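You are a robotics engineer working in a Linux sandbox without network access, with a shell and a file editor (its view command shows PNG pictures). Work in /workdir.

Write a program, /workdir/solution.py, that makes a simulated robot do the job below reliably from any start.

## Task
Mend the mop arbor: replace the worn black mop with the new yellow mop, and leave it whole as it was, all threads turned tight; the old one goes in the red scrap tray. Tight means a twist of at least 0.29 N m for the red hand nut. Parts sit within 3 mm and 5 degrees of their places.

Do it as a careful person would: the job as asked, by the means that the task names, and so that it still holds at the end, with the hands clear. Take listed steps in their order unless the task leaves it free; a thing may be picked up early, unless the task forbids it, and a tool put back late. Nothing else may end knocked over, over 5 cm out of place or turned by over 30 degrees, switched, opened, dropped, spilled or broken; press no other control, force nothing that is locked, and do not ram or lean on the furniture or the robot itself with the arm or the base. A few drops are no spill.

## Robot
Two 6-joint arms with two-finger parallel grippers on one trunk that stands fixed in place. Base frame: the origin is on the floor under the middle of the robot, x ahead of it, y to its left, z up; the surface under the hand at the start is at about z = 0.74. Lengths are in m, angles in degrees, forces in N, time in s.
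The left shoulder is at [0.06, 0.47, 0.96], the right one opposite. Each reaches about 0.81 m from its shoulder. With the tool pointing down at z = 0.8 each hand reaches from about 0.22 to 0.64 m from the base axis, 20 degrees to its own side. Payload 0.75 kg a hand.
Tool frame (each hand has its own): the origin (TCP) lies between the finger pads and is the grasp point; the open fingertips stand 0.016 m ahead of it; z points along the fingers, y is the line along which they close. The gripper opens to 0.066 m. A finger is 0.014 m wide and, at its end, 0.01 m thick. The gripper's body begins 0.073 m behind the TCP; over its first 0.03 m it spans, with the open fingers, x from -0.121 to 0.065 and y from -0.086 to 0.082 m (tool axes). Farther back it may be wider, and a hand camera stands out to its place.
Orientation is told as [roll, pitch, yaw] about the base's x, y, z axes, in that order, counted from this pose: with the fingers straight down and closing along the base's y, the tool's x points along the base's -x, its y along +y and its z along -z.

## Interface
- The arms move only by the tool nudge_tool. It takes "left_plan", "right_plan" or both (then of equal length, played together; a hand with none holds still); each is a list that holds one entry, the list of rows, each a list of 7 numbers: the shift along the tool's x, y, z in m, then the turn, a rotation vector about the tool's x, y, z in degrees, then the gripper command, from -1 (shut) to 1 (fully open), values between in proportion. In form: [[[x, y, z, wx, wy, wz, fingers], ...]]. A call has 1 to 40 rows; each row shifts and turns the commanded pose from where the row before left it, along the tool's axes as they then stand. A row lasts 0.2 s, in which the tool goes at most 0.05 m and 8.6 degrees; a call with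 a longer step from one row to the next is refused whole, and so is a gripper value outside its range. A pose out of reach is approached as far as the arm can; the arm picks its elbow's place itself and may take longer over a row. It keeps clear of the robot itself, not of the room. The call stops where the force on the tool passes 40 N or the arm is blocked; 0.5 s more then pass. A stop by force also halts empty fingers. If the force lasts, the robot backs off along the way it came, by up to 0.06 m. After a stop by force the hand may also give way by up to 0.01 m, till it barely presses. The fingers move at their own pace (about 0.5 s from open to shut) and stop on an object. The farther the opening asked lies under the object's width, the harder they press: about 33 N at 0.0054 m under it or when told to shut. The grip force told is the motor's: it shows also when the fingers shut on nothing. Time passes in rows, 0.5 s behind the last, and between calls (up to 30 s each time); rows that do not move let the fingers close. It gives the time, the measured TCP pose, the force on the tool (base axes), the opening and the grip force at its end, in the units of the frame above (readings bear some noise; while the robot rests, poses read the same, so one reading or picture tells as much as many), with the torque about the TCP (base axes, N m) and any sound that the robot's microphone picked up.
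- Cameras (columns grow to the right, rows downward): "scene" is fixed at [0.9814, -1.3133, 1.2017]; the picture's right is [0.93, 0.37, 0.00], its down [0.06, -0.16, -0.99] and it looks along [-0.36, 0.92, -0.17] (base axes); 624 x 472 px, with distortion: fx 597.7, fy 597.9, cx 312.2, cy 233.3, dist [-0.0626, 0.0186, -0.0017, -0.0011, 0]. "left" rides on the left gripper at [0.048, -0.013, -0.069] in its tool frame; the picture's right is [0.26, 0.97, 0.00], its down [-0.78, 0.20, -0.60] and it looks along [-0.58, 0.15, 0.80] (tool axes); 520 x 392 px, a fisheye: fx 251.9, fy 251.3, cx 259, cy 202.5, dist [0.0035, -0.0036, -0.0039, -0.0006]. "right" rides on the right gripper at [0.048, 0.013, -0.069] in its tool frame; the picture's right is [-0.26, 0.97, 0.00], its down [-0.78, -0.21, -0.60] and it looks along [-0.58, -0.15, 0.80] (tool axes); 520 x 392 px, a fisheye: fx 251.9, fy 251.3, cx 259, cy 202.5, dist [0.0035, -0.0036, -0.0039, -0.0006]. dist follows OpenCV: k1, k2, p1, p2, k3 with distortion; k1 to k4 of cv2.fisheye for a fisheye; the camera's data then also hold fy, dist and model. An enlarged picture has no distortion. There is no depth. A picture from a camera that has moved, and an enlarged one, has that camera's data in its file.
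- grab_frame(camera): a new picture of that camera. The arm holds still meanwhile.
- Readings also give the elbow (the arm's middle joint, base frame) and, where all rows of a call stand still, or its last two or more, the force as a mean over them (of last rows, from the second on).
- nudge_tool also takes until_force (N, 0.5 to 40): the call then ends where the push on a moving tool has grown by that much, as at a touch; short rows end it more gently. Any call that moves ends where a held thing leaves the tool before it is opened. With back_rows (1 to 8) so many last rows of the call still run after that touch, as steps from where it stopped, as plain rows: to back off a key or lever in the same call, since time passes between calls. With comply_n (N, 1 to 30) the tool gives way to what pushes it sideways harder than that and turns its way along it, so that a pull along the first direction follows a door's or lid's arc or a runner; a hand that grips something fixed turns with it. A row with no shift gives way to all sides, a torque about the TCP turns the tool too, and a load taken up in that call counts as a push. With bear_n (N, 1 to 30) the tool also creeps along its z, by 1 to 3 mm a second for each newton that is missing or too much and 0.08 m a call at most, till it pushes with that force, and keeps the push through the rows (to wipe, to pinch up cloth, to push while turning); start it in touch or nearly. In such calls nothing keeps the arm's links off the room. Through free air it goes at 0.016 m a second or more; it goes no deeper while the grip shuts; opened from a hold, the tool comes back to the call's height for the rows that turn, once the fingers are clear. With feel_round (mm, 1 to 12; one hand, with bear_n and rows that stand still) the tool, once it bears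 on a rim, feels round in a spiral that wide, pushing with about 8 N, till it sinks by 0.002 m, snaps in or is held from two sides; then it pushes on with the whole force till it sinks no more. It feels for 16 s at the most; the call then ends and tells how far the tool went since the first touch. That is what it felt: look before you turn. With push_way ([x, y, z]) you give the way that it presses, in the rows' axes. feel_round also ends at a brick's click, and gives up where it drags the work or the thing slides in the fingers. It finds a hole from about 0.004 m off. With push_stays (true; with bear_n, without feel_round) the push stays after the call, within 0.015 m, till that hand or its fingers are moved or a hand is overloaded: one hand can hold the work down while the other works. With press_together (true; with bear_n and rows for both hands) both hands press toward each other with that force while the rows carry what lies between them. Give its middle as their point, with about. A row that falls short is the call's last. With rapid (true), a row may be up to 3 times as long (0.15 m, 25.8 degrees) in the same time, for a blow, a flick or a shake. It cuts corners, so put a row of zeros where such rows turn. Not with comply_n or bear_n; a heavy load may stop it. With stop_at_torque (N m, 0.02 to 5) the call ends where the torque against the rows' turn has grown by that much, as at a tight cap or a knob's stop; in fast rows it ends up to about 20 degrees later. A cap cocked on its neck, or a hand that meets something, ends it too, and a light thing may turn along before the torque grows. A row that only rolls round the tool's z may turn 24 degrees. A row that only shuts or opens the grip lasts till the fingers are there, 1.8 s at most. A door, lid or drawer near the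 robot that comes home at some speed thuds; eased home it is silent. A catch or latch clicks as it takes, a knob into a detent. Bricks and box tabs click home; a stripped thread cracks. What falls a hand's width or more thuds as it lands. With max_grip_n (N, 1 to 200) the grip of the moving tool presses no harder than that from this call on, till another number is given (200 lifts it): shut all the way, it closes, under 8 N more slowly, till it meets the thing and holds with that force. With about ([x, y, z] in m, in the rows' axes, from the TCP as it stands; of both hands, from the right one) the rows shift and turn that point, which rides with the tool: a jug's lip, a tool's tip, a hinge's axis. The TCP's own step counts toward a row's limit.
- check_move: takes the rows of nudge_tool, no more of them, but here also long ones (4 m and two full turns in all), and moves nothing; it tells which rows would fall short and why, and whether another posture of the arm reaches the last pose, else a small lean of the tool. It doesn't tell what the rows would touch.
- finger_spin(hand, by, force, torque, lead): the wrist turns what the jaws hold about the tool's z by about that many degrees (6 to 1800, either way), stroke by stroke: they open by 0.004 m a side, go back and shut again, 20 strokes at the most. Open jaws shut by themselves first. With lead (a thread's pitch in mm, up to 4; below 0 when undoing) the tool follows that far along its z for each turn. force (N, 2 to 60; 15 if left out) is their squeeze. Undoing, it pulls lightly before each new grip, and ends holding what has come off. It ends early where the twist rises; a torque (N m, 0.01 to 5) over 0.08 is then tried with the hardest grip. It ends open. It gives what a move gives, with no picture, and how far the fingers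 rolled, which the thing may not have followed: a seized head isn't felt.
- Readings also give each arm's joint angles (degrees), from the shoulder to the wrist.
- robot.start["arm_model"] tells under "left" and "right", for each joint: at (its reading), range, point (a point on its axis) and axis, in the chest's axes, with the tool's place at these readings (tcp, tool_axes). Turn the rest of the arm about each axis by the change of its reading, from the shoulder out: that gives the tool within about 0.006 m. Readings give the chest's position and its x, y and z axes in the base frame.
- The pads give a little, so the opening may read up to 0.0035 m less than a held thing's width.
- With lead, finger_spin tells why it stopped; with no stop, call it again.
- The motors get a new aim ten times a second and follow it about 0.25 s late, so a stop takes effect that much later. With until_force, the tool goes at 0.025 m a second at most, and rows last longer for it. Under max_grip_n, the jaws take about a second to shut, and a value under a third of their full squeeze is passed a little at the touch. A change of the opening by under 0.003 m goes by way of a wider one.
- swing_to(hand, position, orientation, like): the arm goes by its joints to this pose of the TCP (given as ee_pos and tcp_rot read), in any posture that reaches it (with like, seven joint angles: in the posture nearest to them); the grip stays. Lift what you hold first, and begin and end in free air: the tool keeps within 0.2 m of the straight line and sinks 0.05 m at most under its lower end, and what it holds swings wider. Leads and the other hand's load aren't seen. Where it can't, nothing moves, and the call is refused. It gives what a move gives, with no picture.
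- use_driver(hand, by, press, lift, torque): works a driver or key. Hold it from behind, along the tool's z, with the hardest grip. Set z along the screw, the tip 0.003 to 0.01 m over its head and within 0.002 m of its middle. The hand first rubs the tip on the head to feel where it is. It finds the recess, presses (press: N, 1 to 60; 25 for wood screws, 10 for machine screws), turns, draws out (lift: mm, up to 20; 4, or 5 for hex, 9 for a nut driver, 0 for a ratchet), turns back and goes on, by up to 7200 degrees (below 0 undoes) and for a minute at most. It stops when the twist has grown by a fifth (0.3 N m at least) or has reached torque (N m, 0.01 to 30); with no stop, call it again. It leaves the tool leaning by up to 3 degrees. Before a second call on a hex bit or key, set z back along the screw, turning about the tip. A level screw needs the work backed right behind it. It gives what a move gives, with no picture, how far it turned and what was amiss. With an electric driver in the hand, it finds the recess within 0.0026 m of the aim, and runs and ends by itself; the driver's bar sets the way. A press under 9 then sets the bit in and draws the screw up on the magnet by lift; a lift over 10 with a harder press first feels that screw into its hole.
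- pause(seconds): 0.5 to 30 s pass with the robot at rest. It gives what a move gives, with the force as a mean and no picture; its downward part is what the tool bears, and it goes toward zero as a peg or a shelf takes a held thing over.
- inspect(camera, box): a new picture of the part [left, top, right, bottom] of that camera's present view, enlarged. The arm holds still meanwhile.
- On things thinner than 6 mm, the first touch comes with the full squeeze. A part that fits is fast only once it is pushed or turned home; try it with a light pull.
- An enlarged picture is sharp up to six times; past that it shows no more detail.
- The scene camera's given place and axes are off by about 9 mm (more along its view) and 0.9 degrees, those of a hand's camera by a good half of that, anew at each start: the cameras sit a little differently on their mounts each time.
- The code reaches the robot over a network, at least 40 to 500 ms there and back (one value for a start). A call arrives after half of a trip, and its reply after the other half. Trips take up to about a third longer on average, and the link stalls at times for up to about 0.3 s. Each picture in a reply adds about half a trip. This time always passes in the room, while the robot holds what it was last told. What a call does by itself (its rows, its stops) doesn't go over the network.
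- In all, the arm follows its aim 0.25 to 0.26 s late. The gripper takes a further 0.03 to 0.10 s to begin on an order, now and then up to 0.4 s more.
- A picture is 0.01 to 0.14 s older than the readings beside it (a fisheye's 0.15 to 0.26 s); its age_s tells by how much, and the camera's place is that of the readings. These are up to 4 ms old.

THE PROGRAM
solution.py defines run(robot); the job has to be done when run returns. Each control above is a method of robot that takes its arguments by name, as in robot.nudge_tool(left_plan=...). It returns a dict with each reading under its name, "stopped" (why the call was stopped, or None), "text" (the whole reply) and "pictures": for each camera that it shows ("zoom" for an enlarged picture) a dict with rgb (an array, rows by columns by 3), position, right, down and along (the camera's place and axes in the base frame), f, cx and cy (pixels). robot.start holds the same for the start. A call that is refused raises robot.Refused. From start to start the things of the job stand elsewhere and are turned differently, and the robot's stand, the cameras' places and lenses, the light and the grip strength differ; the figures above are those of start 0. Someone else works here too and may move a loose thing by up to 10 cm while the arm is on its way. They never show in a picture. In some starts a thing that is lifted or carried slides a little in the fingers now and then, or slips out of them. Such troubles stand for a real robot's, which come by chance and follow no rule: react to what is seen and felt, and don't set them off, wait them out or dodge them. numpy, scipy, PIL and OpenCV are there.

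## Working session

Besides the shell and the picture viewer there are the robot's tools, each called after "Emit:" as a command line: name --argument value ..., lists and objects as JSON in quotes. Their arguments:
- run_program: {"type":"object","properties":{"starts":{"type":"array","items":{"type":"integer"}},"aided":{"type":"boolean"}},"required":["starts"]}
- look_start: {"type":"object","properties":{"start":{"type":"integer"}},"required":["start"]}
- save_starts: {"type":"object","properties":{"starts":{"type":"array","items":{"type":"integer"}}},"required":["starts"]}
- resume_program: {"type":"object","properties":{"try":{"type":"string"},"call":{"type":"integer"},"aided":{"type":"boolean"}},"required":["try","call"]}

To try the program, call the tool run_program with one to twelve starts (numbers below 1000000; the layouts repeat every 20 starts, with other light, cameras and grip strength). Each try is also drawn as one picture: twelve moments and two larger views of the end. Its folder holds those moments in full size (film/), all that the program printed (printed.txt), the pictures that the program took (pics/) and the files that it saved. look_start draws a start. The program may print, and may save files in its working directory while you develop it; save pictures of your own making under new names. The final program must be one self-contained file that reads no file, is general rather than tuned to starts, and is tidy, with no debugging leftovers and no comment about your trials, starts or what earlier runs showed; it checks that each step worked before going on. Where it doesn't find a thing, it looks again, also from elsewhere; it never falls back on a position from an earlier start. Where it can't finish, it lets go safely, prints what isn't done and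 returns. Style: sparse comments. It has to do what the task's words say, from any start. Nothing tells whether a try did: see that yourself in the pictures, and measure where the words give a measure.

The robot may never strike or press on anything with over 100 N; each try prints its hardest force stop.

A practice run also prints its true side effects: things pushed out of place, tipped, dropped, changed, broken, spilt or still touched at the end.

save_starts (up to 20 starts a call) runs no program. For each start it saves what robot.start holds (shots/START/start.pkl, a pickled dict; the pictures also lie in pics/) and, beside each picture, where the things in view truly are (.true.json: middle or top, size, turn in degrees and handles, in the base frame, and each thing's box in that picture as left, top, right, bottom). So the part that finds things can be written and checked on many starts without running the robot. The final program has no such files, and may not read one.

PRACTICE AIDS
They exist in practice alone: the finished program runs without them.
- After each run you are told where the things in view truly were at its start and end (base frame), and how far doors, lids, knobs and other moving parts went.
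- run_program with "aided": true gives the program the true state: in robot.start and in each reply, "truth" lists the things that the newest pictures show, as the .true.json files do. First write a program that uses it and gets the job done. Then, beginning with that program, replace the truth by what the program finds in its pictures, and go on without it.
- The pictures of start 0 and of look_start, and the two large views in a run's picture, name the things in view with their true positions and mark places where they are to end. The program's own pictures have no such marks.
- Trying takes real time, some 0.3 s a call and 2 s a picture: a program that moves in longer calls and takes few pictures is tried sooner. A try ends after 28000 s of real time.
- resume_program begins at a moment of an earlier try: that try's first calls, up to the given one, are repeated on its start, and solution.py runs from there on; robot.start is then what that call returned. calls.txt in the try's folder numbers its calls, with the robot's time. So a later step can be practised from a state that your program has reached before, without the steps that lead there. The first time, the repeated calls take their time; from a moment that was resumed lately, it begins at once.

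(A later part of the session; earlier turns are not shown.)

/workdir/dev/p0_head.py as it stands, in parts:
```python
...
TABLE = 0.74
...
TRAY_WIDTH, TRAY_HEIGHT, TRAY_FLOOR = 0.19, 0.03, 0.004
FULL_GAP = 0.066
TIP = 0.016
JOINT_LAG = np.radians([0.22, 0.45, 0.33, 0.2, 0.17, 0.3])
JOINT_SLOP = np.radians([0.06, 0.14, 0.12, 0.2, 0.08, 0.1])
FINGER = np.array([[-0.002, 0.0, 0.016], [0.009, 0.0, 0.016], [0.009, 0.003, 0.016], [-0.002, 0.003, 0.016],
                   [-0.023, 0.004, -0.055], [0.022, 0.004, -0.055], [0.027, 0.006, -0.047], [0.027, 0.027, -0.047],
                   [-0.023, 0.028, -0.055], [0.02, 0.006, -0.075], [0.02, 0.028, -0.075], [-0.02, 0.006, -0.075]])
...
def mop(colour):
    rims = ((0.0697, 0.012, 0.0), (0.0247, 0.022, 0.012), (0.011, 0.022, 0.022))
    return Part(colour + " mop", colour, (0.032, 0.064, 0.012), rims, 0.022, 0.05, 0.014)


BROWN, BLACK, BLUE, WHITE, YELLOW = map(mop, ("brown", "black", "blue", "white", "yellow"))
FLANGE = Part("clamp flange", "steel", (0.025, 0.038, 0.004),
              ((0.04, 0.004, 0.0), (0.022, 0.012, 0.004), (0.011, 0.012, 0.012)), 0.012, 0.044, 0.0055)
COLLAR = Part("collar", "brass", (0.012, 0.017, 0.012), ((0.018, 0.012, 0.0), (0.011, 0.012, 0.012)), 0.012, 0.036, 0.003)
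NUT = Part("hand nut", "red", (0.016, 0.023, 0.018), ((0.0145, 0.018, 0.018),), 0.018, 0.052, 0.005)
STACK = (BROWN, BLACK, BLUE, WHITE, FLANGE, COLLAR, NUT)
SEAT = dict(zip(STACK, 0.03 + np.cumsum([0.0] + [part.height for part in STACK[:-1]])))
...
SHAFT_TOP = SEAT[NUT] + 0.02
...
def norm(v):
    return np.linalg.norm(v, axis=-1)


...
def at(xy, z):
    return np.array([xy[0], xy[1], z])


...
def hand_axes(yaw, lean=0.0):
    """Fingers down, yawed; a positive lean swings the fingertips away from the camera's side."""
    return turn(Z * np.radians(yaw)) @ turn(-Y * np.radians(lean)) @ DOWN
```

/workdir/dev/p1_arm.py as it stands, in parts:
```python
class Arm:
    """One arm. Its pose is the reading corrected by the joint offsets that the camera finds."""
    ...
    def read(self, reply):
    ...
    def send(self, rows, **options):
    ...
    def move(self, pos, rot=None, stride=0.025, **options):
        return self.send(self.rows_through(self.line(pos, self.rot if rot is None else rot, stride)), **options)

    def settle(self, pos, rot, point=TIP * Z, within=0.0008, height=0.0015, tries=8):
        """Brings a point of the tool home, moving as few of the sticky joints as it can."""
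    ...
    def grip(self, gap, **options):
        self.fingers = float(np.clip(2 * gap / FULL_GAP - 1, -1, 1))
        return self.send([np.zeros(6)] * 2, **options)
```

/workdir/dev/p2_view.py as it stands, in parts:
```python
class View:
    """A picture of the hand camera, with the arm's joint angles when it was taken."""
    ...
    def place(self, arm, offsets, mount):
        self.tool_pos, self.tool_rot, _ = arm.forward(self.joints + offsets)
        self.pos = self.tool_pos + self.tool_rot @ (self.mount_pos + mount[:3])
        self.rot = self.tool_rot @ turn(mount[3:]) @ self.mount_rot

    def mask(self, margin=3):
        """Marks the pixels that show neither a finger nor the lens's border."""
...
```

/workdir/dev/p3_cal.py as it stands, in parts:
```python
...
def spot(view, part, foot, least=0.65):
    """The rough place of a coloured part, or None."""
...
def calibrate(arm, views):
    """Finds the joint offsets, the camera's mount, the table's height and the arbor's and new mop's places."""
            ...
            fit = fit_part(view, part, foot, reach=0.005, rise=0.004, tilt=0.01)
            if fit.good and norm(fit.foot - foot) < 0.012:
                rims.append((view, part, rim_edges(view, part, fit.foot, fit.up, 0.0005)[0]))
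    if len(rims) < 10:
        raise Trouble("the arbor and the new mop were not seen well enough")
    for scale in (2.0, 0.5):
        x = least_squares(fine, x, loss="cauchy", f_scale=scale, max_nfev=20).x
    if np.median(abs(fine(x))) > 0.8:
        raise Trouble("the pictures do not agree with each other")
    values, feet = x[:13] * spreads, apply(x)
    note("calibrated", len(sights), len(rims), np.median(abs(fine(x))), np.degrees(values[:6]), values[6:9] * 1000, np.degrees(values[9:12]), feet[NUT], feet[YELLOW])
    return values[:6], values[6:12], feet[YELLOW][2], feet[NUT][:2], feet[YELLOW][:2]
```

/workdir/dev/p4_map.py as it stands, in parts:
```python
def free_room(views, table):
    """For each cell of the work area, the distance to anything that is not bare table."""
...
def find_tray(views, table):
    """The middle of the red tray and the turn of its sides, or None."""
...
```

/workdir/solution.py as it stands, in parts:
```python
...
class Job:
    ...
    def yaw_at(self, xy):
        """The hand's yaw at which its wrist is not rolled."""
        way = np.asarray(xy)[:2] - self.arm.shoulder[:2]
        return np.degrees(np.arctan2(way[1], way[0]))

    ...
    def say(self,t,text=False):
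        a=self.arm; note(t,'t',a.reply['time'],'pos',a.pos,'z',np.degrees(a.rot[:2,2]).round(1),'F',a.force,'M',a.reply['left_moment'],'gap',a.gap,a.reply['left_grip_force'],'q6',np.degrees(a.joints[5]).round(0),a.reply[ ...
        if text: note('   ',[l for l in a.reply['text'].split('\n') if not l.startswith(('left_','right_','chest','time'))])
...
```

View /tmp/m.png

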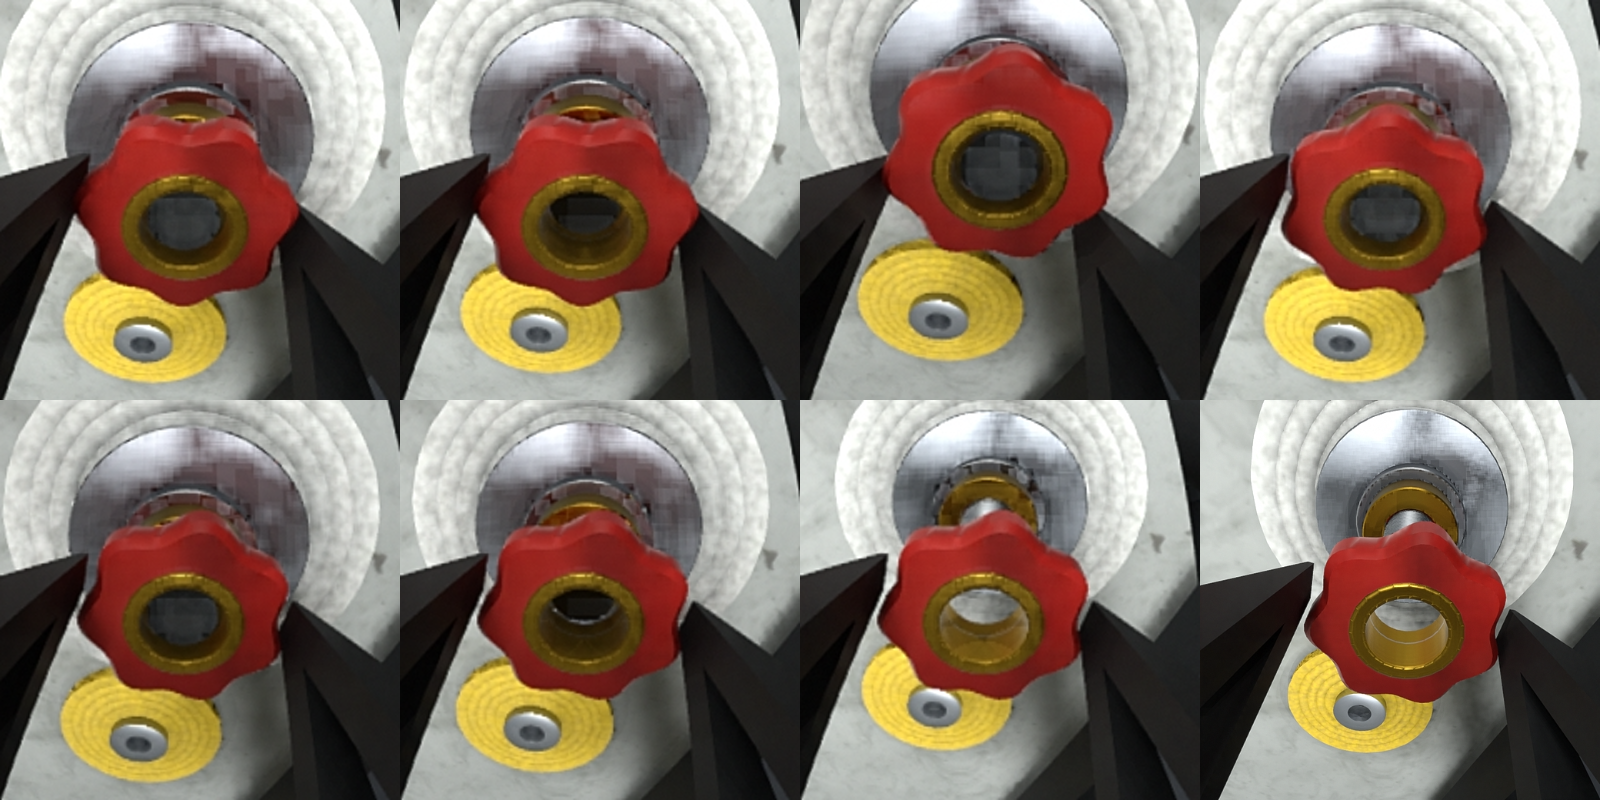

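```bash
cd /workdir/dev && python3 - <<'E'
s=open('p0_head.py').read()
s=s.replace('''TIP = 0.016
''','''TIP = 0.016
PAD = np.array([0.002, 0.0, 0.012])
PALM = 0.073
PITCH, THREAD_LENGTH = 0.0015, 0.006
''')
s=s.replace('0.022, 0.05, 0.014)','0.022, 0.05, 0.012)').replace('0.012, 0.044, 0.0055)','0.012, 0.044, 0.004)').replace('0.012, 0.036, 0.003)','0.012, 0.036, 0.0025)').replace('0.018, 0.052, 0.005)','0.018, 0.051, 0.004)')
open('p0_head.py','w').write(s)
E
cat > dbg.py <<'E'
import pickle
np.set_printoptions(precision=4, suppress=True, linewidth=200)
LOG=open('out.txt','w',buffering=1)
VLOG=open('views.pkl','wb')
LAST={}
def note(*a):
    print(*[round(float(x),4) if isinstance(x,(float,np.floating)) else x for x in a],file=LOG)
def note_arm(a,t):
    note(t,'t',a.reply['time'],'pos',a.pos,'z',np.degrees(a.rot[:2,2]).round(1),'F',a.force.round(1),'M',a.reply['left_moment'],'gap',a.gap,a.reply['left_grip_force'],'q6',np.degrees(a.joints[5]).round(0),a.reply['stopped'] or '',[l for l in a.reply['text'].split('\n') if not l.startswith(('left_','right_','chest','time','left joints','stopped'))] or '')
def note_view(v,reply,tag=''):
    d={k:x for k,x in vars(v).items() if k not in('smooth','clear','edges')}
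    LAST['truth']=d['truth']=[t for t in reply.get('truth',[]) if 'centre' in t]; d['tag']=tag; d['time']=reply.get('time'); LAST['n']=LAST.get('n',-1)+1
    pickle.dump(d,VLOG); VLOG.flush()
def note_keep(**d):
    pickle.dump(dict(keep=d,n=LAST.get('n')),VLOG); VLOG.flush()
def note_truth(name):
    note('   truth',LAST.get('n'),[(t['centre'],t['yaw'],t['tilt']) for t in LAST.get('truth',[]) if all(w in t['name'] for w in name.split())])
E
cat > p5_job.py <<'E'
class Job:
    def __init__(self, robot):
        self.robot = robot
        self.arm = Arm(robot, "left")
        self.mount = np.zeros(6)
        self.table = TABLE
        self.place = {}
        self.yaws = {}

    def yaw_at(self, xy):
        """The hand's yaw at which its wrist is not rolled."""
        way = np.asarray(xy)[:2] - self.arm.shoulder[:2]
        return np.degrees(np.arctan2(way[1], way[0]))

    def seat(self, part):
        return at(self.axis, self.table + SEAT[part])

    def look(self):
        self.arm.send([np.zeros(6)])
        reply = self.robot.grab_frame(camera="left")
        view = View(reply["pictures"]["left"], self.arm)
        view.place(self.arm, self.arm.offsets, self.mount)
        view.mask()
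        note_view(view, reply)
        return view

    def look_from(self, xy, z, roll=0.0, lean=0.0):
        self.arm.move(at(xy, z), hand_axes(self.yaw_at(xy) + roll, lean), 0.035)
        return self.look()

    def survey(self):
        other = Arm(self.robot, "right")
        other.move(at(other.shoulder[:2] + [0.27, 0.17], 1.08), hand_axes(30), 0.035)
        views = [self.look_from((0.36, 0.30), 1.08, 20, -8), self.look_from((0.40, 0.22), 1.05, 20, -15)]
        A=[p for p in (spot(v,NUT,TABLE+SEAT[NUT]) for v in views) if p is not None][-1]
        Yw=[p for p in (spot(v,YELLOW,TABLE) for v in views) if p is not None][0]
        views += [self.look_from((0.36,0.58),1.05,0,-10), self.look_from(Yw,1.0,0,-10), self.look_from((A+Yw)/2,1.03,50,0)]
        for z,roll,lean in [(1.02,110,0),(0.98,55,0),(0.98,-70,0),(0.98,0,15),(0.98,0,-18),(0.96,0,0)]:
            views.append(self.look_from(A,z,roll,lean))
        self.arm.offsets,self.mount,self.table,self.axis,new=calibrate(self.arm,views)
        self.arm.read(self.arm.reply)
        self.place[YELLOW]=at(new,self.table)
        self.grid,self.room=free_room(views,self.table)
        self.tray=find_tray(views,self.table)
        self.high=self.table+SHAFT_TOP+0.045
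        note_keep(offsets=self.arm.offsets,mount=self.mount,table=self.table,axis=self.axis,new=new,start={k:v for k,v in self.robot.start.items() if k!='pictures'})
        room=np.minimum(self.room,norm(self.grid-self.axis)-0.13)
        reach=norm(self.grid-self.arm.shoulder[:2])
        self.spots={}
        for part in (WHITE,BLUE,FLANGE,NUT,COLLAR):
            need=max(part.radius,0.04)
            score=np.minimum(room-need,0.03)-0.03*norm(self.grid-self.axis)-(reach>0.54)-(reach<0.24)-(self.grid[...,0]<0.29)
            i=np.unravel_index(score.argmax(),score.shape)
            self.spots[part]=self.grid[i]; note('spot',part.name,self.grid[i],room[i]-need)
            room=np.minimum(room,norm(self.grid-self.grid[i])-part.radius)

    def travel(self, pos, rot):
        arm = self.arm
        high = max(self.high, pos[2])
        path = []
        if arm.pos[2] < self.high - 0.005:
            arm.move(at(arm.pos, self.high), None, 0.015)
        arm.move(at(pos, high), rot, 0.025)
        if pos[2] < high:
            arm.move(pos, rot, 0.02)

    def grip_pose(self, part, foot, rot):
        depth = max(-(rot @ (corner - PAD))[2] for corner in FINGER[:2])
        return foot + (part.grip_level + depth) * Z - rot @ PAD

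    def pick(self, part, foot, rot):
        arm = self.arm
        pos = self.grip_pose(part, foot, rot)
        self.travel(pos + 0.05 * Z, rot)
        self.look(); note_keep(what='hover',part=part.name,foot=foot); note_truth(part.name)
        arm.move(pos + 0.012 * Z, rot, 0.012)
        arm.settle(pos + 0.012 * Z, rot, within=0.0012, height=0.002, tries=4); note_arm(arm,'above '+part.name)
        arm.move(pos, rot, 0.005); note_arm(arm,'down')
        self.look(); note_keep(what='down',part=part.name,foot=foot)
        arm.grip(0); note_arm(arm,'gripped')
        self.held = arm.rot.T @ (foot - arm.pos), arm.rot.T @ Z
        self.rot = rot
        note('held',self.held)

    def lift(self, part, z):
        arm = self.arm
        arm.move(at(arm.pos, z), self.rot, 0.008); note_arm(arm,'lifted')
        self.look(); note_keep(what='held',part=part.name,held=self.held); note_truth(part.name)

    def put_down(self, part, foot, rot):
        arm = self.arm
        pos = foot - rot @ self.held[0]
        self.travel(pos + 0.03 * Z, rot)
        self.look(); note_keep(what='held',part=part.name,held=self.held); note_truth(part.name)
        arm.move(pos + 0.008 * Z, rot, 0.008)
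        arm.move(pos - 0.004 * Z, rot, 0.003); note_arm(arm,'placed'); note('  foot',arm.pos+arm.rot@self.held[0],foot)
        self.place[part] = arm.pos + arm.rot @ self.held[0]
        arm.grip(FULL_GAP)
        arm.move(arm.pos + 0.05 * Z, rot, 0.015)
        self.look(); note_keep(what='placed',part=part.name,foot=self.place[part]); note_truth(part.name)

    def thread_on(self, part, rot, rest):
        arm = self.arm
        top = at(self.axis, self.table + SHAFT_TOP)
        pos = top - rot @ self.held[0]
        self.travel(pos + 0.015 * Z, rot)
        arm.settle(pos + 0.006 * Z, rot, self.held[0], within=0.0008, height=0.002, tries=6); note_arm(arm,'over shaft'); note('  foot',arm.pos+arm.rot@self.held[0],top)
        self.look(); note_keep(what='held',part=part.name,held=self.held); note_truth(part.name)
        arm.move(pos - 0.008 * Z, rot, 0.003); note_arm(arm,'entered'); note('  foot',arm.pos+arm.rot@self.held[0]-top)
        self.look(); note_truth(part.name)
        pos = rest - rot @ self.held[0]
        free = top[2] - PALM + 0.003
        arm.move(at(pos, max(pos[2] - 0.003, free)), rot, 0.006); note_arm(arm,'seated'); note('  foot',arm.pos+arm.rot@self.held[0]-rest)
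        self.look(); note_truth(part.name)

    def roll(self, degrees, pitch=0.0, step=22.0, **options):
        count = int(np.ceil(abs(degrees) / step))
        return self.arm.send([[0, 0, pitch * degrees / 360 / count, 0, 0, degrees / count]] * count, **options)

    def unscrew(self):
        arm = self.arm
        foot = self.seat(NUT)
        rot = hand_axes(self.yaw_at(self.axis) - 150)
        for stroke in range(8):
            self.roll(np.degrees(arm.joints[5]) + 150)
            pos = foot + (NUT.grip_level + TIP) * Z
            arm.settle(pos, rot, within=0.0012, tries=4)
            arm.grip(0); note_arm(arm,'gripped')
            self.roll(-300, PITCH); note_arm(arm,'turned')
            foot = foot + PITCH * 300 / 360 * Z
            if stroke >= 3:
                z = arm.pos[2]
                self.held = arm.rot.T @ (foot - arm.pos), arm.rot.T @ Z
                arm.send([[0, 0, -0.004, 0, 0, 0]] * 3 + [np.zeros(6)]); note_arm(arm,'pulled')
                if arm.pos[2] - z > 0.003:
                    self.rot = arm.rot
                    return
                arm.send([[0, 0, 0.004, 0, 0, 0]] * 3)
            arm.grip(FULL_GAP)


def run(robot):
    j=Job(robot); j.survey(); a=j.arm
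    R=hand_axes(j.yaw_at(j.axis))
    j.unscrew(); j.lift(NUT,j.high)
    j.roll(np.degrees(a.joints[5]))
    def park(part):
        j.put_down(part,at(j.spots[part],j.table),hand_axes(j.yaw_at(j.spots[part])))
    park(NUT)
    for part in (COLLAR,FLANGE,WHITE,BLUE):
        j.pick(part,j.seat(part),R); j.lift(part,j.high); park(part)
    j.pick(BLACK,j.seat(BLACK),hand_axes(j.yaw_at(j.axis),22)); j.lift(BLACK,j.high)
    j.put_down(BLACK,at(j.tray[0],j.table+TRAY_FLOOR),hand_axes(j.yaw_at(j.tray[0]),22))
    j.spots[YELLOW]=j.place[YELLOW]
    for part in (YELLOW,BLUE,WHITE,FLANGE,COLLAR,NUT):
        j.pick(part,at(j.place[part],j.table),hand_axes(j.yaw_at(j.spots[part]))); j.lift(part,a.pos[2]+0.03)
        j.thread_on(part,R,j.seat(part)+(THREAD_LENGTH*Z if part is NUT else 0))
        if part is NUT: break
        a.grip(FULL_GAP); a.move(at(a.pos,j.high),R,0.015); j.look(); note_keep(what='seated',part=part.name,foot=j.seat(part)); note_truth(part.name)
    j.roll(150,PITCH); note_arm(a,'started'); j.look(); note_truth('nut')
    foot=j.seat(NUT)+(THREAD_LENGTH-PITCH*150/360)*Z
    for k in range(7):
        a.grip(FULL_GAP); j.roll(np.degrees(a.joints[5])-150)
        a.settle(foot+(NUT.grip_level+TIP)*Z,hand_axes(j.yaw_at(j.axis)+150),within=0.0012,tries=4)
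        a.grip(0); note_arm(a,'gripped')
        r=j.roll(300,PITCH,step=12 if k<3 else 6,stop_at_torque=0.25); note_arm(a,'turned'); j.look(); note_truth('nut')
        foot=foot-PITCH*300/360*Z
        if r['stopped']: break
    for k in range(8):
        j.roll(2); note_arm(a,'more'); j.look(); note_truth('nut')
        if abs(a.reply['left_moment'][2])>0.7: break
    a.grip(FULL_GAP); a.move(at(a.pos,j.high+0.05),None,0.015); j.look()
E
cat > mk.sh <<'E'
#!/bin/sh
cd /workdir/dev && cat p0_head.py dbg.py p1_arm.py p2_view.py p3_cal.py p4_map.py p5_job.py > ../solution.py && python3 -m py_compile ../solution.py
E
chmod +x mk.sh; ./mk.sh
```

```text
(no output)
```

Emit:
run_program --starts '[8]' --aided true

```text
start 8: the program ran to its end; ended at 663 s after 471 calls; force stops 0; side effects: none; picture: runs/013_start8/film.png
truly, at the start (base frame, m): brown arbor mop middle [0.347, 0.126, 0.781], turned -45.0 degrees; new yellow mop middle [0.304, 0.347, 0.751], turned 31.0 degrees; blue arbor mop middle [0.347, 0.126, 0.825], turned -45.0 degrees; white arbor mop middle [0.347, 0.126, 0.847], turned -45.0 degrees; steel clamp flange middle [0.347, 0.126, 0.864], turned -45.0 degrees; brass collar middle [0.347, 0.126, 0.876], turned -45.0 degrees; red hand nut middle [0.347, 0.126, 0.891], turned -45.0 degrees; worn black mop middle [0.347, 0.126, 0.803], turned -45.0 degrees; red scrap tray top [0.587, 0.084, 0.744], turned -45.0 degrees; red scrap tray middle [0.587, 0.084, 0.755], turned -45.0 degrees
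truly, at the end (base frame, m): brown arbor mop middle [0.347, 0.126, 0.781], turned -45.0 degrees; new yellow mop middle [0.347, 0.126, 0.803], turned 7.0 degrees; blue arbor mop middle [0.347, 0.126, 0.825], turned -47.0 degrees; white arbor mop middle [0.347, 0.125, 0.847], turned -44.0 degrees; steel clamp flange middle [0.347, 0.125, 0.864], turned -44.0 degrees; brass collar middle [0.348, 0.126, 0.876], turned -45.0 degrees; red hand nut middle [0.347, 0.126, 0.891], turned -178.0 degrees; worn black mop middle [0.586, 0.085, 0.755], turned -30.0 degrees; red scrap tray top [0.587, 0.084, 0.744], turned -45.0 degrees; red scrap tray middle [0.587, 0.084, 0.755], turned -45.0 degrees
```

```bash
cd /workdir/runs/013_start8 && cut -c1-170 out.txt | grep -v '^down\|^held\|^above'
```

```text
calibrated 17 16 0.1716 [ 0.      0.6539  0.0265 -4.8996  0.2349 -0.5504] [ 7.0341  1.7059 -3.4043] [-0.1207 -0.1559 -0.0071] [0.3541 0.1374 0.8802] [0.305  0.3565 0.7382
tray (np.float32(0.73744667), array([0.59 , 0.104]), np.float64(0.7853981633974483))
spot white mop [0.48 0.33] 0.0304
spot blue mop [0.312 0.537] 0.0305
spot clamp flange [0.42  0.453] 0.0271
spot hand nut [0.399 0.648] 0.0313
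spot collar [0.297 0.663] 0.017
gripped t 58.8 pos [0.3544 0.1373 0.8997] z [-0.2 -0.2] F [ 7.4 -8.6  1.6] M [0.54, 0.07, -0.09] gap 0.0498 32.8 q6 -149.0  
turned t 62.2 pos [0.3541 0.1375 0.9006] z [-0.  -0.1] F [ 1.  -2.2 -1.7] M [0.14, -0.21, -0.1] gap 0.0498 32.8 q6 150.0  
gripped t 69.8 pos [0.354  0.1372 0.9006] z [-0.1 -0.4] F [ 4.3 -4.2  0.1] M [0.15, 0.14, 0.12] gap 0.051 33.2 q6 -151.0  
turned t 73.2 pos [0.3542 0.1374 0.9015] z [ 0.1 -0.2] F [ 1.3 -1.9 -1. ] M [0.12, -0.2, -0.08] gap 0.051 33.0 q6 148.0  
gripped t 79.2 pos [0.3535 0.1376 0.9018] z [-0.  -0.2] F [ 1.1 -1.5 -0.3] M [-0.09, -0.09, 0.14] gap 0.0506 33.6 q6 -149.0  
turned t 82.7 pos [0.3541 0.138  0.9024] z [ 0.  -0.2] F [-0.6  0.9 -0.6] M [-0.04, -0.62, -0.09] gap 0.0506 33.1 q6 150.0  
gripped t 89.7 pos [0.3534 0.1373 0.9032] z [-0.2 -0.3] F [ 0.8 -0.8 -0.2] M [0.14, 0.05, -0.08] gap 0.0502 33.2 q6 -150.0  
turned t 93.2 pos [0.3542 0.1381 0.9038] z [ 0.1 -0. ] F [ 1.3 -0.5 -0.9] M [0.14, -0.74, -0.16] gap 0.0502 33.2 q6 149.0  
pulled t 94.6 pos [0.3538 0.1383 0.9041] z [-0.  0.] F [ -0.6   0.2 -21.1] M [-0.33, -0.41, -0.11] gap 0.0502 32.9 q6 149.0  
gripped t 102.5 pos [0.354  0.1374 0.9044] z [-0.  -0.4] F [ 0.4 -0.2 -0.1] M [-0.14, -0.07, 0.15] gap 0.0515 32.6 q6 -149.0  
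turned t 105.9 pos [0.3544 0.1373 0.905 ] z [ 0.2 -0.4] F [ 3.1 -2.4  0.1] M [-0.02, -0.01, -0.07] gap 0.0515 32.6 q6 150.0  
pulled t 107.4 pos [0.3538 0.1381 0.9097] z [-0.3  0.2] F [ 3.5 -3.  -7.8] M [-0.15, -0.2, -0.01] gap 0.0515 32.7 q6 150.0  
lifted t 109.1 pos [0.3536 0.1385 0.9498] z [-0.1 -0. ] F [ 0.3  0.3 -5. ] M [-0.12, -0.02, -0.08] gap 0.0515 32.6 q6 150.0  
   truth 11 [([0.346, 0.127, 0.942], 11.0, 0)]
   truth 12 [([0.412, 0.636, 0.783], -62.0, 1)]
placed t 123.7 pos [0.3994 0.6476 0.7541] z [0.1 0.1] F [0.2 0.9 5.9] M [-0.11, 0.16, 0.06] gap 0.0515 32.9 q6 1.0  
  foot [0.3995 0.648  0.7355] [0.399  0.648  0.7382]
   truth 13 [([0.407, 0.636, 0.749], -63.0, 0)]
   truth 14 [([0.347, 0.126, 0.876], -45.0, 0)]
gripped t 147.3 pos [0.3573 0.135  0.8921] z [ 0.8 -0.3] F [0.1 0.9 4.6] M [0.1, -0.09, -0.04] gap 0.0346 33.4 q6 1.0  
lifted t 149.3 pos [0.3544 0.1363 0.9376] z [-0.7  0.7] F [ 1.  -0.4 -5.8] M [-0.05, -0.11, 0.07] gap 0.0346 32.9 q6 0.0  
   truth 16 [([0.344, 0.128, 0.922], -45.0, 1)]
   truth 17 [([0.308, 0.66, 0.78], 43.0, 1)]
placed t 163.0 pos [0.2994 0.6678 0.7601] z [0.2 0. ] F [-1.9 -0.8 10.6] M [0.0, 0.2, -0.09] gap 0.0346 32.7 q6 -0.0  
  foot [0.2968 0.6644 0.7362] [0.297  0.663  0.7382]
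   truth 18 [([0.305, 0.656, 0.746], 43.0, 0)]
   truth 19 [([0.347, 0.126, 0.864], -45.0, 0)]
gripped t 183.9 pos [0.3568 0.1352 0.8772] z [ 0.1 -0.1] F [ 0.9 -1.6  4.8] M [0.02, -0.21, 0.07] gap 0.0434 33.0 q6 0.0  
lifted t 186.4 pos [0.3544 0.1376 0.9372] z [-1.1  1. ] F [ 0.5 -0.1 -7.6] M [-0.1, -0.04, 0.03] gap 0.0434 32.9 q6 0.0  
   truth 21 [([0.344, 0.129, 0.924], -45.0, 1)]
   truth 22 [([0.424, 0.441, 0.779], 1.0, 1)]
placed t 198.2 pos [0.4248 0.4537 0.7577] z [0.1 0.1] F [ 1.  -0.2  8.6] M [-0.33, 0.19, 0.02] gap 0.0434 33.2 q6 0.0  
  foot [0.4213 0.4533 0.7368] [0.42   0.453  0.7382]
   truth 23 [([0.424, 0.441, 0.746], 1.0, 0)]
   truth 24 [([0.347, 0.126, 0.847], -45.0, 0)]
gripped t 218.2 pos [0.3554 0.1353 0.8636] z [-0.3 -0.1] F [-0.2 -0.7  4.4] M [0.13, -0.21, 0.05] gap 0.0494 33.1 q6 0.0  
lifted t 221.1 pos [0.3539 0.1379 0.9381] z [-0.6  0.9] F [ 0.6  0.1 -7.2] M [-0.11, 0.02, 0.04] gap 0.0494 33.5 q6 1.0  
   truth 26 [([0.345, 0.129, 0.922], -44.0, 1)]
   truth 27 [([0.482, 0.313, 0.784], -14.0, 1)]
placed t 232.4 pos [0.4822 0.3277 0.7662] z [ 0.2 -0.2] F [-2.2 -0.5  6.7] M [0.41, 0.2, 0.15] gap 0.0494 32.9 q6 1.0  
  foot [0.4803 0.3288 0.7367] [0.48   0.33   0.7382]
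   truth 28 [([0.479, 0.314, 0.751], -14.0, 0)]
   truth 29 [([0.347, 0.126, 0.825], -45.0, 0)]
gripped t 250.1 pos [0.3549 0.1354 0.8398] z [-0.2  0.2] F [ 2.  -0.8  5.2] M [0.11, 0.08, -0.14] gap 0.0489 33.5 q6 1.0  
lifted t 253.7 pos [0.3522 0.1374 0.9366] z [-0.8  0.8] F [ 0.4 -0.2 -6.9] M [-0.04, -0.08, -0.03] gap 0.0489 33.0 q6 1.0  
   truth 31 [([0.343, 0.127, 0.922], -45.0, 1)]
   truth 32 [([0.318, 0.526, 0.784], 18.0, 1)]
placed t 266.1 pos [0.3135 0.5369 0.7647] z [-0.1  0. ] F [-5.8 -2.1 22.7] M [-0.22, 0.28, 0.01] gap 0.0489 32.8 q6 0.0  
  foot [0.3114 0.5371 0.7371] [0.312  0.537  0.7382]
   truth 33 [([0.317, 0.524, 0.751], 18.0, 0)]
   truth 34 [([0.347, 0.126, 0.803], -45.0, 0)]
gripped t 286.0 pos [0.3539 0.1379 0.8239] z [ 14.4 -16.6] F [-2.1  3.   8.3] M [-0.41, -0.35, -0.03] gap 0.0491 32.6 q6 -0.0  
lifted t 290.0 pos [0.3497 0.1413 0.9346] z [ 13.4 -15.2] F [-0.1  0.  -6.3] M [-0.08, -0.06, 0.1] gap 0.0491 32.4 q6 1.0  
   truth 36 [([0.343, 0.129, 0.914], -44.0, 2)]
   truth 37 [([0.587, 0.082, 0.794], -31.0, 4)]
placed t 301.0 pos [0.5919 0.1031 0.7745] z [ 17.9 -12.3] F [-7.4  4.7  1. ] M [0.03, 0.14, -0.02] gap 0.049 32.6 q6 1.0  
  foot [0.592  0.1027 0.7408] [0.59   0.104  0.7422]
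   truth 38 [([0.586, 0.085, 0.755], -30.0, 0)]
   truth 39 [([0.304, 0.347, 0.751], 31.0, 0)]
gripped t 319.9 pos [0.3062 0.3565 0.7657] z [-0.2  0.2] F [-0.3  0.4  6.5] M [-0.66, 0.39, -0.02] gap 0.0493 32.9 q6 1.0  
lifted t 321.5 pos [0.3036 0.3568 0.7938] z [-0.6  0.1] F [ 0.2 -2.2 -6.8] M [0.07, 0.06, 0.0] gap 0.0493 32.6 q6 -0.0  
   truth 41 [([0.303, 0.347, 0.78], 30.0, 0)]
over shaft t 332.1 pos [0.355  0.1369 0.932 ] z [-0.3  0.2] F [-3.9  3.5  0.5] M [0.02, 0.0, -0.03] gap 0.0493 32.9 q6 0.0  
  foot [0.3539 0.1374 0.9045] [0.3541 0.1374 0.9002]
   truth 42 [([0.346, 0.127, 0.918], 7.0, 0)]
entered t 334.9 pos [0.3565 0.1353 0.9257] z [ 0.2 -0.4] F [ 2.5 -2.4 11. ] M [0.38, 0.24, -0.13] gap 0.0493 32.9 q6 0.0  
  foot [ 0.0016 -0.0018 -0.002 ]
   truth 43 [([0.348, 0.125, 0.911], 7.0, 1)]
seated t 340.0 pos [0.355  0.1366 0.828 ] z [ 0.5 -0.1] F [-0.2 -1.7  2.8] M [0.06, 0.11, 0.07] gap 0.0493 33.3 q6 1.0  
  foot [ 0.0002 -0.0004  0.0103]
   truth 44 [([0.347, 0.126, 0.813], 7.0, 1)]
   truth 45 [([0.347, 0.126, 0.803], 7.0, 0)]
   truth 46 [([0.317, 0.524, 0.751], 18.0, 0)]
gripped t 358.2 pos [0.3122 0.5368 0.7658] z [-0.3 -0.1] F [-0.8 -0.5  3.1] M [-0.22, -0.17, 0.03] gap 0.0498 33.1 q6 0.0  
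lifted t 359.7 pos [0.3104 0.5359 0.7941] z [-0.1 -0.3] F [-0.2 -0.1 -7.8] M [0.02, -0.08, -0.05] gap 0.0498 32.7 q6 0.0  
   truth 48 [([0.315, 0.526, 0.78], 18.0, 0)]
over shaft t 370.7 pos [0.3547 0.1368 0.9335] z [ 0.1 -0.1] F [ 4.3 -5.5 -0.9] M [-0.13, 0.0, -0.09] gap 0.0498 32.4 q6 1.0  
  foot [0.3549 0.1375 0.9059] [0.3541 0.1374 0.9002]
   truth 49 [([0.347, 0.126, 0.918], -45.0, 0)]
entered t 373.5 pos [0.3538 0.1369 0.9225] z [ 0.2 -0.5] F [ 2.4 -0.9  2.3] M [0.05, 0.03, -0.06] gap 0.0498 33.1 q6 1.0  
  foot [-0.0002  0.     -0.0053]
   truth 50 [([0.346, 0.126, 0.906], -45.0, 0)]
seated t 378.3 pos [0.3547 0.1373 0.8405] z [0.2 0.2] F [ 0.7  0.3 11.1] M [0.05, 0.3, -0.13] gap 0.0498 32.9 q6 1.0  
  foot [0.0008 0.0007 0.0007]
   truth 51 [([0.347, 0.126, 0.825], -46.0, 0)]
   truth 52 [([0.347, 0.126, 0.825], -47.0, 0)]
   truth 53 [([0.479, 0.314, 0.751], -14.0, 0)]
gripped t 395.9 pos [0.4809 0.3281 0.7648] z [-0.2  0.1] F [-1.2  0.5  3.7] M [-0.38, 0.35, 0.0] gap 0.0491 33.5 q6 1.0  
lifted t 397.3 pos [0.4777 0.3293 0.7883] z [-0.9  0.3] F [ 1.7 -0.6 -6.8] M [0.0, -0.08, -0.07] gap 0.0491 33.3 q6 1.0  
   truth 55 [([0.476, 0.315, 0.775], -14.0, 1)]
over shaft t 409.1 pos [0.3544 0.1363 0.9321] z [0.1 0.1] F [ 8.1 -8.3 -2.5] M [-0.04, 0.01, 0.01] gap 0.0491 33.0 q6 1.0  
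  foot [0.3543 0.1371 0.9055] [0.3541 0.1374 0.9002]
   truth 56 [([0.345, 0.126, 0.917], -44.0, 0)]
entered t 411.9 pos [0.3546 0.1361 0.9241] z [ 0.4 -0.3] F [0.2 0.3 2.5] M [0.2, 0.07, 0.07] gap 0.0491 32.9 q6 0.0  
  foot [ 0.0005 -0.0007 -0.0027]
   truth 57 [([0.347, 0.125, 0.908], -45.0, 1)]
seated t 415.9 pos [0.3546 0.136  0.8625] z [ 0.1 -0.2] F [ 0.  -0.7 11.2] M [0.5, 0.06, -0.03] gap 0.0491 32.5 q6 1.0  
  foot [ 0.0004 -0.0006  0.0017]
   truth 58 [([0.347, 0.125, 0.847], -44.0, 0)]
   truth 59 [([0.347, 0.125, 0.847], -44.0, 0)]
   truth 60 [([0.424, 0.441, 0.746], 1.0, 0)]
gripped t 433.6 pos [0.4225 0.4531 0.7582] z [-0.4  0.1] F [-6.1 -0.3  3.9] M [-0.09, -0.01, 0.02] gap 0.0432 32.6 q6 0.0  
lifted t 435.1 pos [0.42   0.4535 0.7838] z [-0.9 -0.1] F [ 4.9 -0.7 -7.4] M [0.0, -0.1, -0.09] gap 0.0432 32.6 q6 0.0  
   truth 62 [([0.422, 0.441, 0.772], 1.0, 0)]
over shaft t 449.5 pos [0.3552 0.1354 0.9243] z [-0.1 -0.6] F [-1.4  2.5 -1.6] M [0.08, 0.03, -0.11] gap 0.0432 32.9 q6 0.0  
  foot [0.3545 0.1359 0.9043] [0.3541 0.1374 0.9002]
   truth 63 [([0.347, 0.124, 0.91], -45.0, 1)]
entered t 452.3 pos [0.356  0.1357 0.9154] z [ 0.5 -0.2] F [ 0.2 -0.6  3.6] M [0.1, 0.18, -0.06] gap 0.0432 33.0 q6 1.0  
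  foot [ 0.0014 -0.001  -0.0049]
   truth 64 [([0.347, 0.125, 0.901], -44.0, 8)]
seated t 455.5 pos [0.3547 0.1355 0.8776] z [0. 0.] F [ 1.  -0.5  9.8] M [0.22, 0.14, 0.07] gap 0.0431 33.2 q6 1.0  
  foot [-0.0001 -0.0011  0.0014]
   truth 65 [([0.347, 0.125, 0.864], -43.0, 0)]
   truth 66 [([0.347, 0.125, 0.864], -43.0, 0)]
   truth 67 [([0.305, 0.656, 0.746], 43.0, 0)]
gripped t 475.1 pos [0.2966 0.6655 0.7553] z [-0.7  0.1] F [-6.  -3.   2.8] M [0.03, -0.03, -0.05] gap 0.0348 33.1 q6 1.0  
lifted t 476.6 pos [0.2976 0.6645 0.7845] z [ 0.2 -0.2] F [ 5.7  3.2 -5.4] M [0.08, -0.04, 0.06] gap 0.0348 32.8 q6 -0.0  
   truth 69 [([0.305, 0.655, 0.775], 43.0, 1)]
over shaft t 490.8 pos [0.3555 0.1383 0.9214] z [0.  0.2] F [ 8.1 -8.7 -1.2] M [0.02, 0.09, 0.04] gap 0.0347 33.0 q6 0.0  
  foot [0.3543 0.1379 0.9043] [0.3541 0.1374 0.9002]
   truth 70 [([0.348, 0.127, 0.91], -45.0, 0)]
entered t 493.6 pos [0.3543 0.1367 0.9142] z [ 0.2 -0.6] F [ 2.  -1.4  3.3] M [0.08, 0.02, -0.16] gap 0.0347 32.1 q6 0.0  
  foot [-0.0009 -0.0013 -0.0031]
   truth 71 [([0.346, 0.126, 0.902], -44.0, 1)]
seated t 496.6 pos [0.3553 0.1367 0.887 ] z [ 0.2 -0.1] F [ 2.5 -1.8 12.4] M [0.25, 0.18, -0.03] gap 0.0347 33.3 q6 1.0  
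  foot [ 0.0001 -0.0011  0.0017]
   truth 72 [([0.348, 0.126, 0.876], -44.0, 0)]
   truth 73 [([0.348, 0.126, 0.876], -44.0, 0)]
   truth 74 [([0.407, 0.636, 0.749], -63.0, 0)]
gripped t 516.6 pos [0.4014 0.6477 0.7579] z [ 0.  -0.2] F [ 0.8 -0.5  4.9] M [0.03, 0.13, 0.02] gap 0.0512 32.7 q6 0.0  
lifted t 518.1 pos [0.3981 0.6475 0.7838] z [-0.7 -0.1] F [ 0.   0.5 -6.5] M [0.09, -0.09, -0.07] gap 0.0512 32.7 q6 1.0  
   truth 76 [([0.404, 0.635, 0.775], -62.0, 1)]
over shaft t 533.2 pos [0.3548 0.1353 0.9253] z [ 0.2 -0.4] F [ 7.6 -7.7 -1.6] M [-0.01, 0.07, -0.12] gap 0.0512 33.3 q6 1.0  
  foot [0.3547 0.1372 0.9056] [0.3541 0.1374 0.9002]
   truth 77 [([0.345, 0.125, 0.914], -138.0, 0)]
entered t 535.9 pos [0.3549 0.1358 0.9153] z [ 0.4 -0.1] F [-0.7  3.6  1.8] M [0.01, -0.02, 0.03] gap 0.0512 32.9 q6 0.0  
  foot [ 0.0008  0.0004 -0.0046]
   truth 78 [([0.346, 0.126, 0.903], -139.0, 0)]
seated t 538.3 pos [0.3557 0.1354 0.9086] z [ 0.3 -0. ] F [ 3.6 -1.8 12.5] M [0.5, 0.04, -0.18] gap 0.0512 32.6 q6 1.0  
  foot [0.0015 0.     0.0027]
   truth 79 [([0.347, 0.126, 0.897], -138.0, 0)]
started t 541.6 pos [0.3526 0.1374 0.9074] z [-0.4  0.4] F [-2.9  5.5 13.3] M [-0.24, -0.08, 0.23] gap 0.0512 32.7 q6 -148.0  
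   truth 80 [([0.347, 0.126, 0.896], 72.0, 0)]
gripped t 553.1 pos [0.3544 0.1371 0.9075] z [-0.1 -0.6] F [ 4.  -5.6 -0.7] M [0.16, 0.12, -0.06] gap 0.0499 33.1 q6 150.0  
turned t 562.0 pos [0.3545 0.1373 0.9063] z [-0.1 -0.8] F [ 2.8 -4.9 -0.1] M [-0.01, 0.39, 0.17] gap 0.0499 33.1 q6 -149.0  
   truth 81 [([0.347, 0.126, 0.895], 135.0, 0)]
gripped t 573.9 pos [0.354  0.1374 0.9036] z [ 0.3 -0.9] F [ 2.5 -1.8  0.7] M [0.07, 0.17, 0.09] gap 0.051 33.3 q6 150.0  
turned t 579.5 pos [0.3543 0.1373 0.9025] z [ 0.3 -1. ] F [ 2.2 -1.4  1.1] M [-0.33, 0.16, 0.11] gap 0.0512 32.7 q6 -150.0  
   truth 82 [([0.347, 0.126, 0.894], -166.0, 0)]
gripped t 588.8 pos [0.3542 0.1383 0.9024] z [ 0.3 -0.9] F [ 1.1 -2.4  1.7] M [0.22, -0.15, 0.12] gap 0.0507 33.1 q6 150.0  
turned t 596.1 pos [0.3534 0.1376 0.9012] z [ 0.1 -1.2] F [-0.2  0.3  2.6] M [-0.47, 0.02, 0.15] gap 0.0508 32.6 q6 -150.0  
   truth 83 [([0.347, 0.126, 0.893], -103.0, 0)]
gripped t 608.0 pos [0.3539 0.139  0.9008] z [ 0.2 -0.8] F [ 1.7 -2.   0.9] M [0.11, -0.06, 0.01] gap 0.0505 33.0 q6 151.0  
turned t 623.3 pos [0.3525 0.1377 0.9005] z [-0.2 -1. ] F [-0.9  1.6  0.5] M [-0.78, 0.06, 0.17] gap 0.0502 32.4 q6 -149.0  
   truth 84 [([0.347, 0.126, 0.891], -44.0, 0)]
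gripped t 635.2 pos [0.3542 0.1367 0.9   ] z [ 0.8 -1.1] F [ 0.7 -0.1  0.1] M [-0.03, -0.5, 0.15] gap 0.0508 33.3 q6 150.0  
turned t 641.5 pos [0.3533 0.1375 0.8993] z [ 0.2 -1.1] F [-2.7  5.6 -0.9] M [-0.52, 0.06, -0.47] gap 0.0508 33.2 q6 29.0 stopped in row 21 (left hand): the torque grew b
   truth 85 [([0.347, 0.126, 0.891], -165.0, 0)]
more t 643.5 pos [0.3533 0.1375 0.8993] z [ 0.2 -1.1] F [ 0.  -1.1  2.9] M [0.22, 0.02, 0.48] gap 0.0508 33.1 q6 29.0  
   truth 86 [([0.347, 0.126, 0.891], -165.0, 0)]
more t 645.4 pos [0.3534 0.1375 0.8993] z [ 0.2 -1.1] F [-1.   0.6  0. ] M [0.29, -0.19, 0.58] gap 0.0508 32.9 q6 27.0  
   truth 87 [([0.347, 0.126, 0.891], -167.0, 0)]
more t 647.5 pos [0.3534 0.1375 0.8993] z [ 0.1 -1.2] F [-0.9 -0.8  0.8] M [0.34, -0.15, 0.64] gap 0.0508 32.8 q6 25.0  
   truth 88 [([0.347, 0.126, 0.891], -169.0, 0)]
more t 649.5 pos [0.3534 0.1375 0.8993] z [ 0.1 -1.2] F [ 3.4 -4.5  3.2] M [0.1, 0.2, 0.63] gap 0.0508 33.0 q6 23.0  
   truth 89 [([0.347, 0.126, 0.891], -171.0, 0)]
more t 651.5 pos [0.3535 0.1375 0.8993] z [ 0.2 -1.2] F [ 2.4 -3.3  2.8] M [-0.04, 0.27, 0.7] gap 0.051 32.6 q6 21.0  
   truth 90 [([0.347, 0.126, 0.891], -172.0, 0)]
more t 653.5 pos [0.3535 0.1376 0.8993] z [ 0.1 -1.3] F [ 1.4 -4.2  2. ] M [-0.05, 0.17, 0.7] gap 0.051 33.2 q6 19.0  
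   truth 91 [([0.347, 0.126, 0.891], -174.0, 0)]
more t 655.5 pos [0.3534 0.1376 0.8993] z [ 0.2 -1.3] F [ 1.6 -4.4  2.4] M [0.01, 0.21, 0.75] gap 0.051 33.2 q6 18.0  
   truth 92 [([0.347, 0.126, 0.891], -176.0, 0)]
more t 657.4 pos [0.3535 0.1376 0.8993] z [ 0.2 -1.3] F [ 1.  -3.6  1.9] M [0.12, 0.14, 0.8] gap 0.051 33.0 q6 16.0  
   truth 93 [([0.347, 0.126, 0.891], -178.0, 0)]
```

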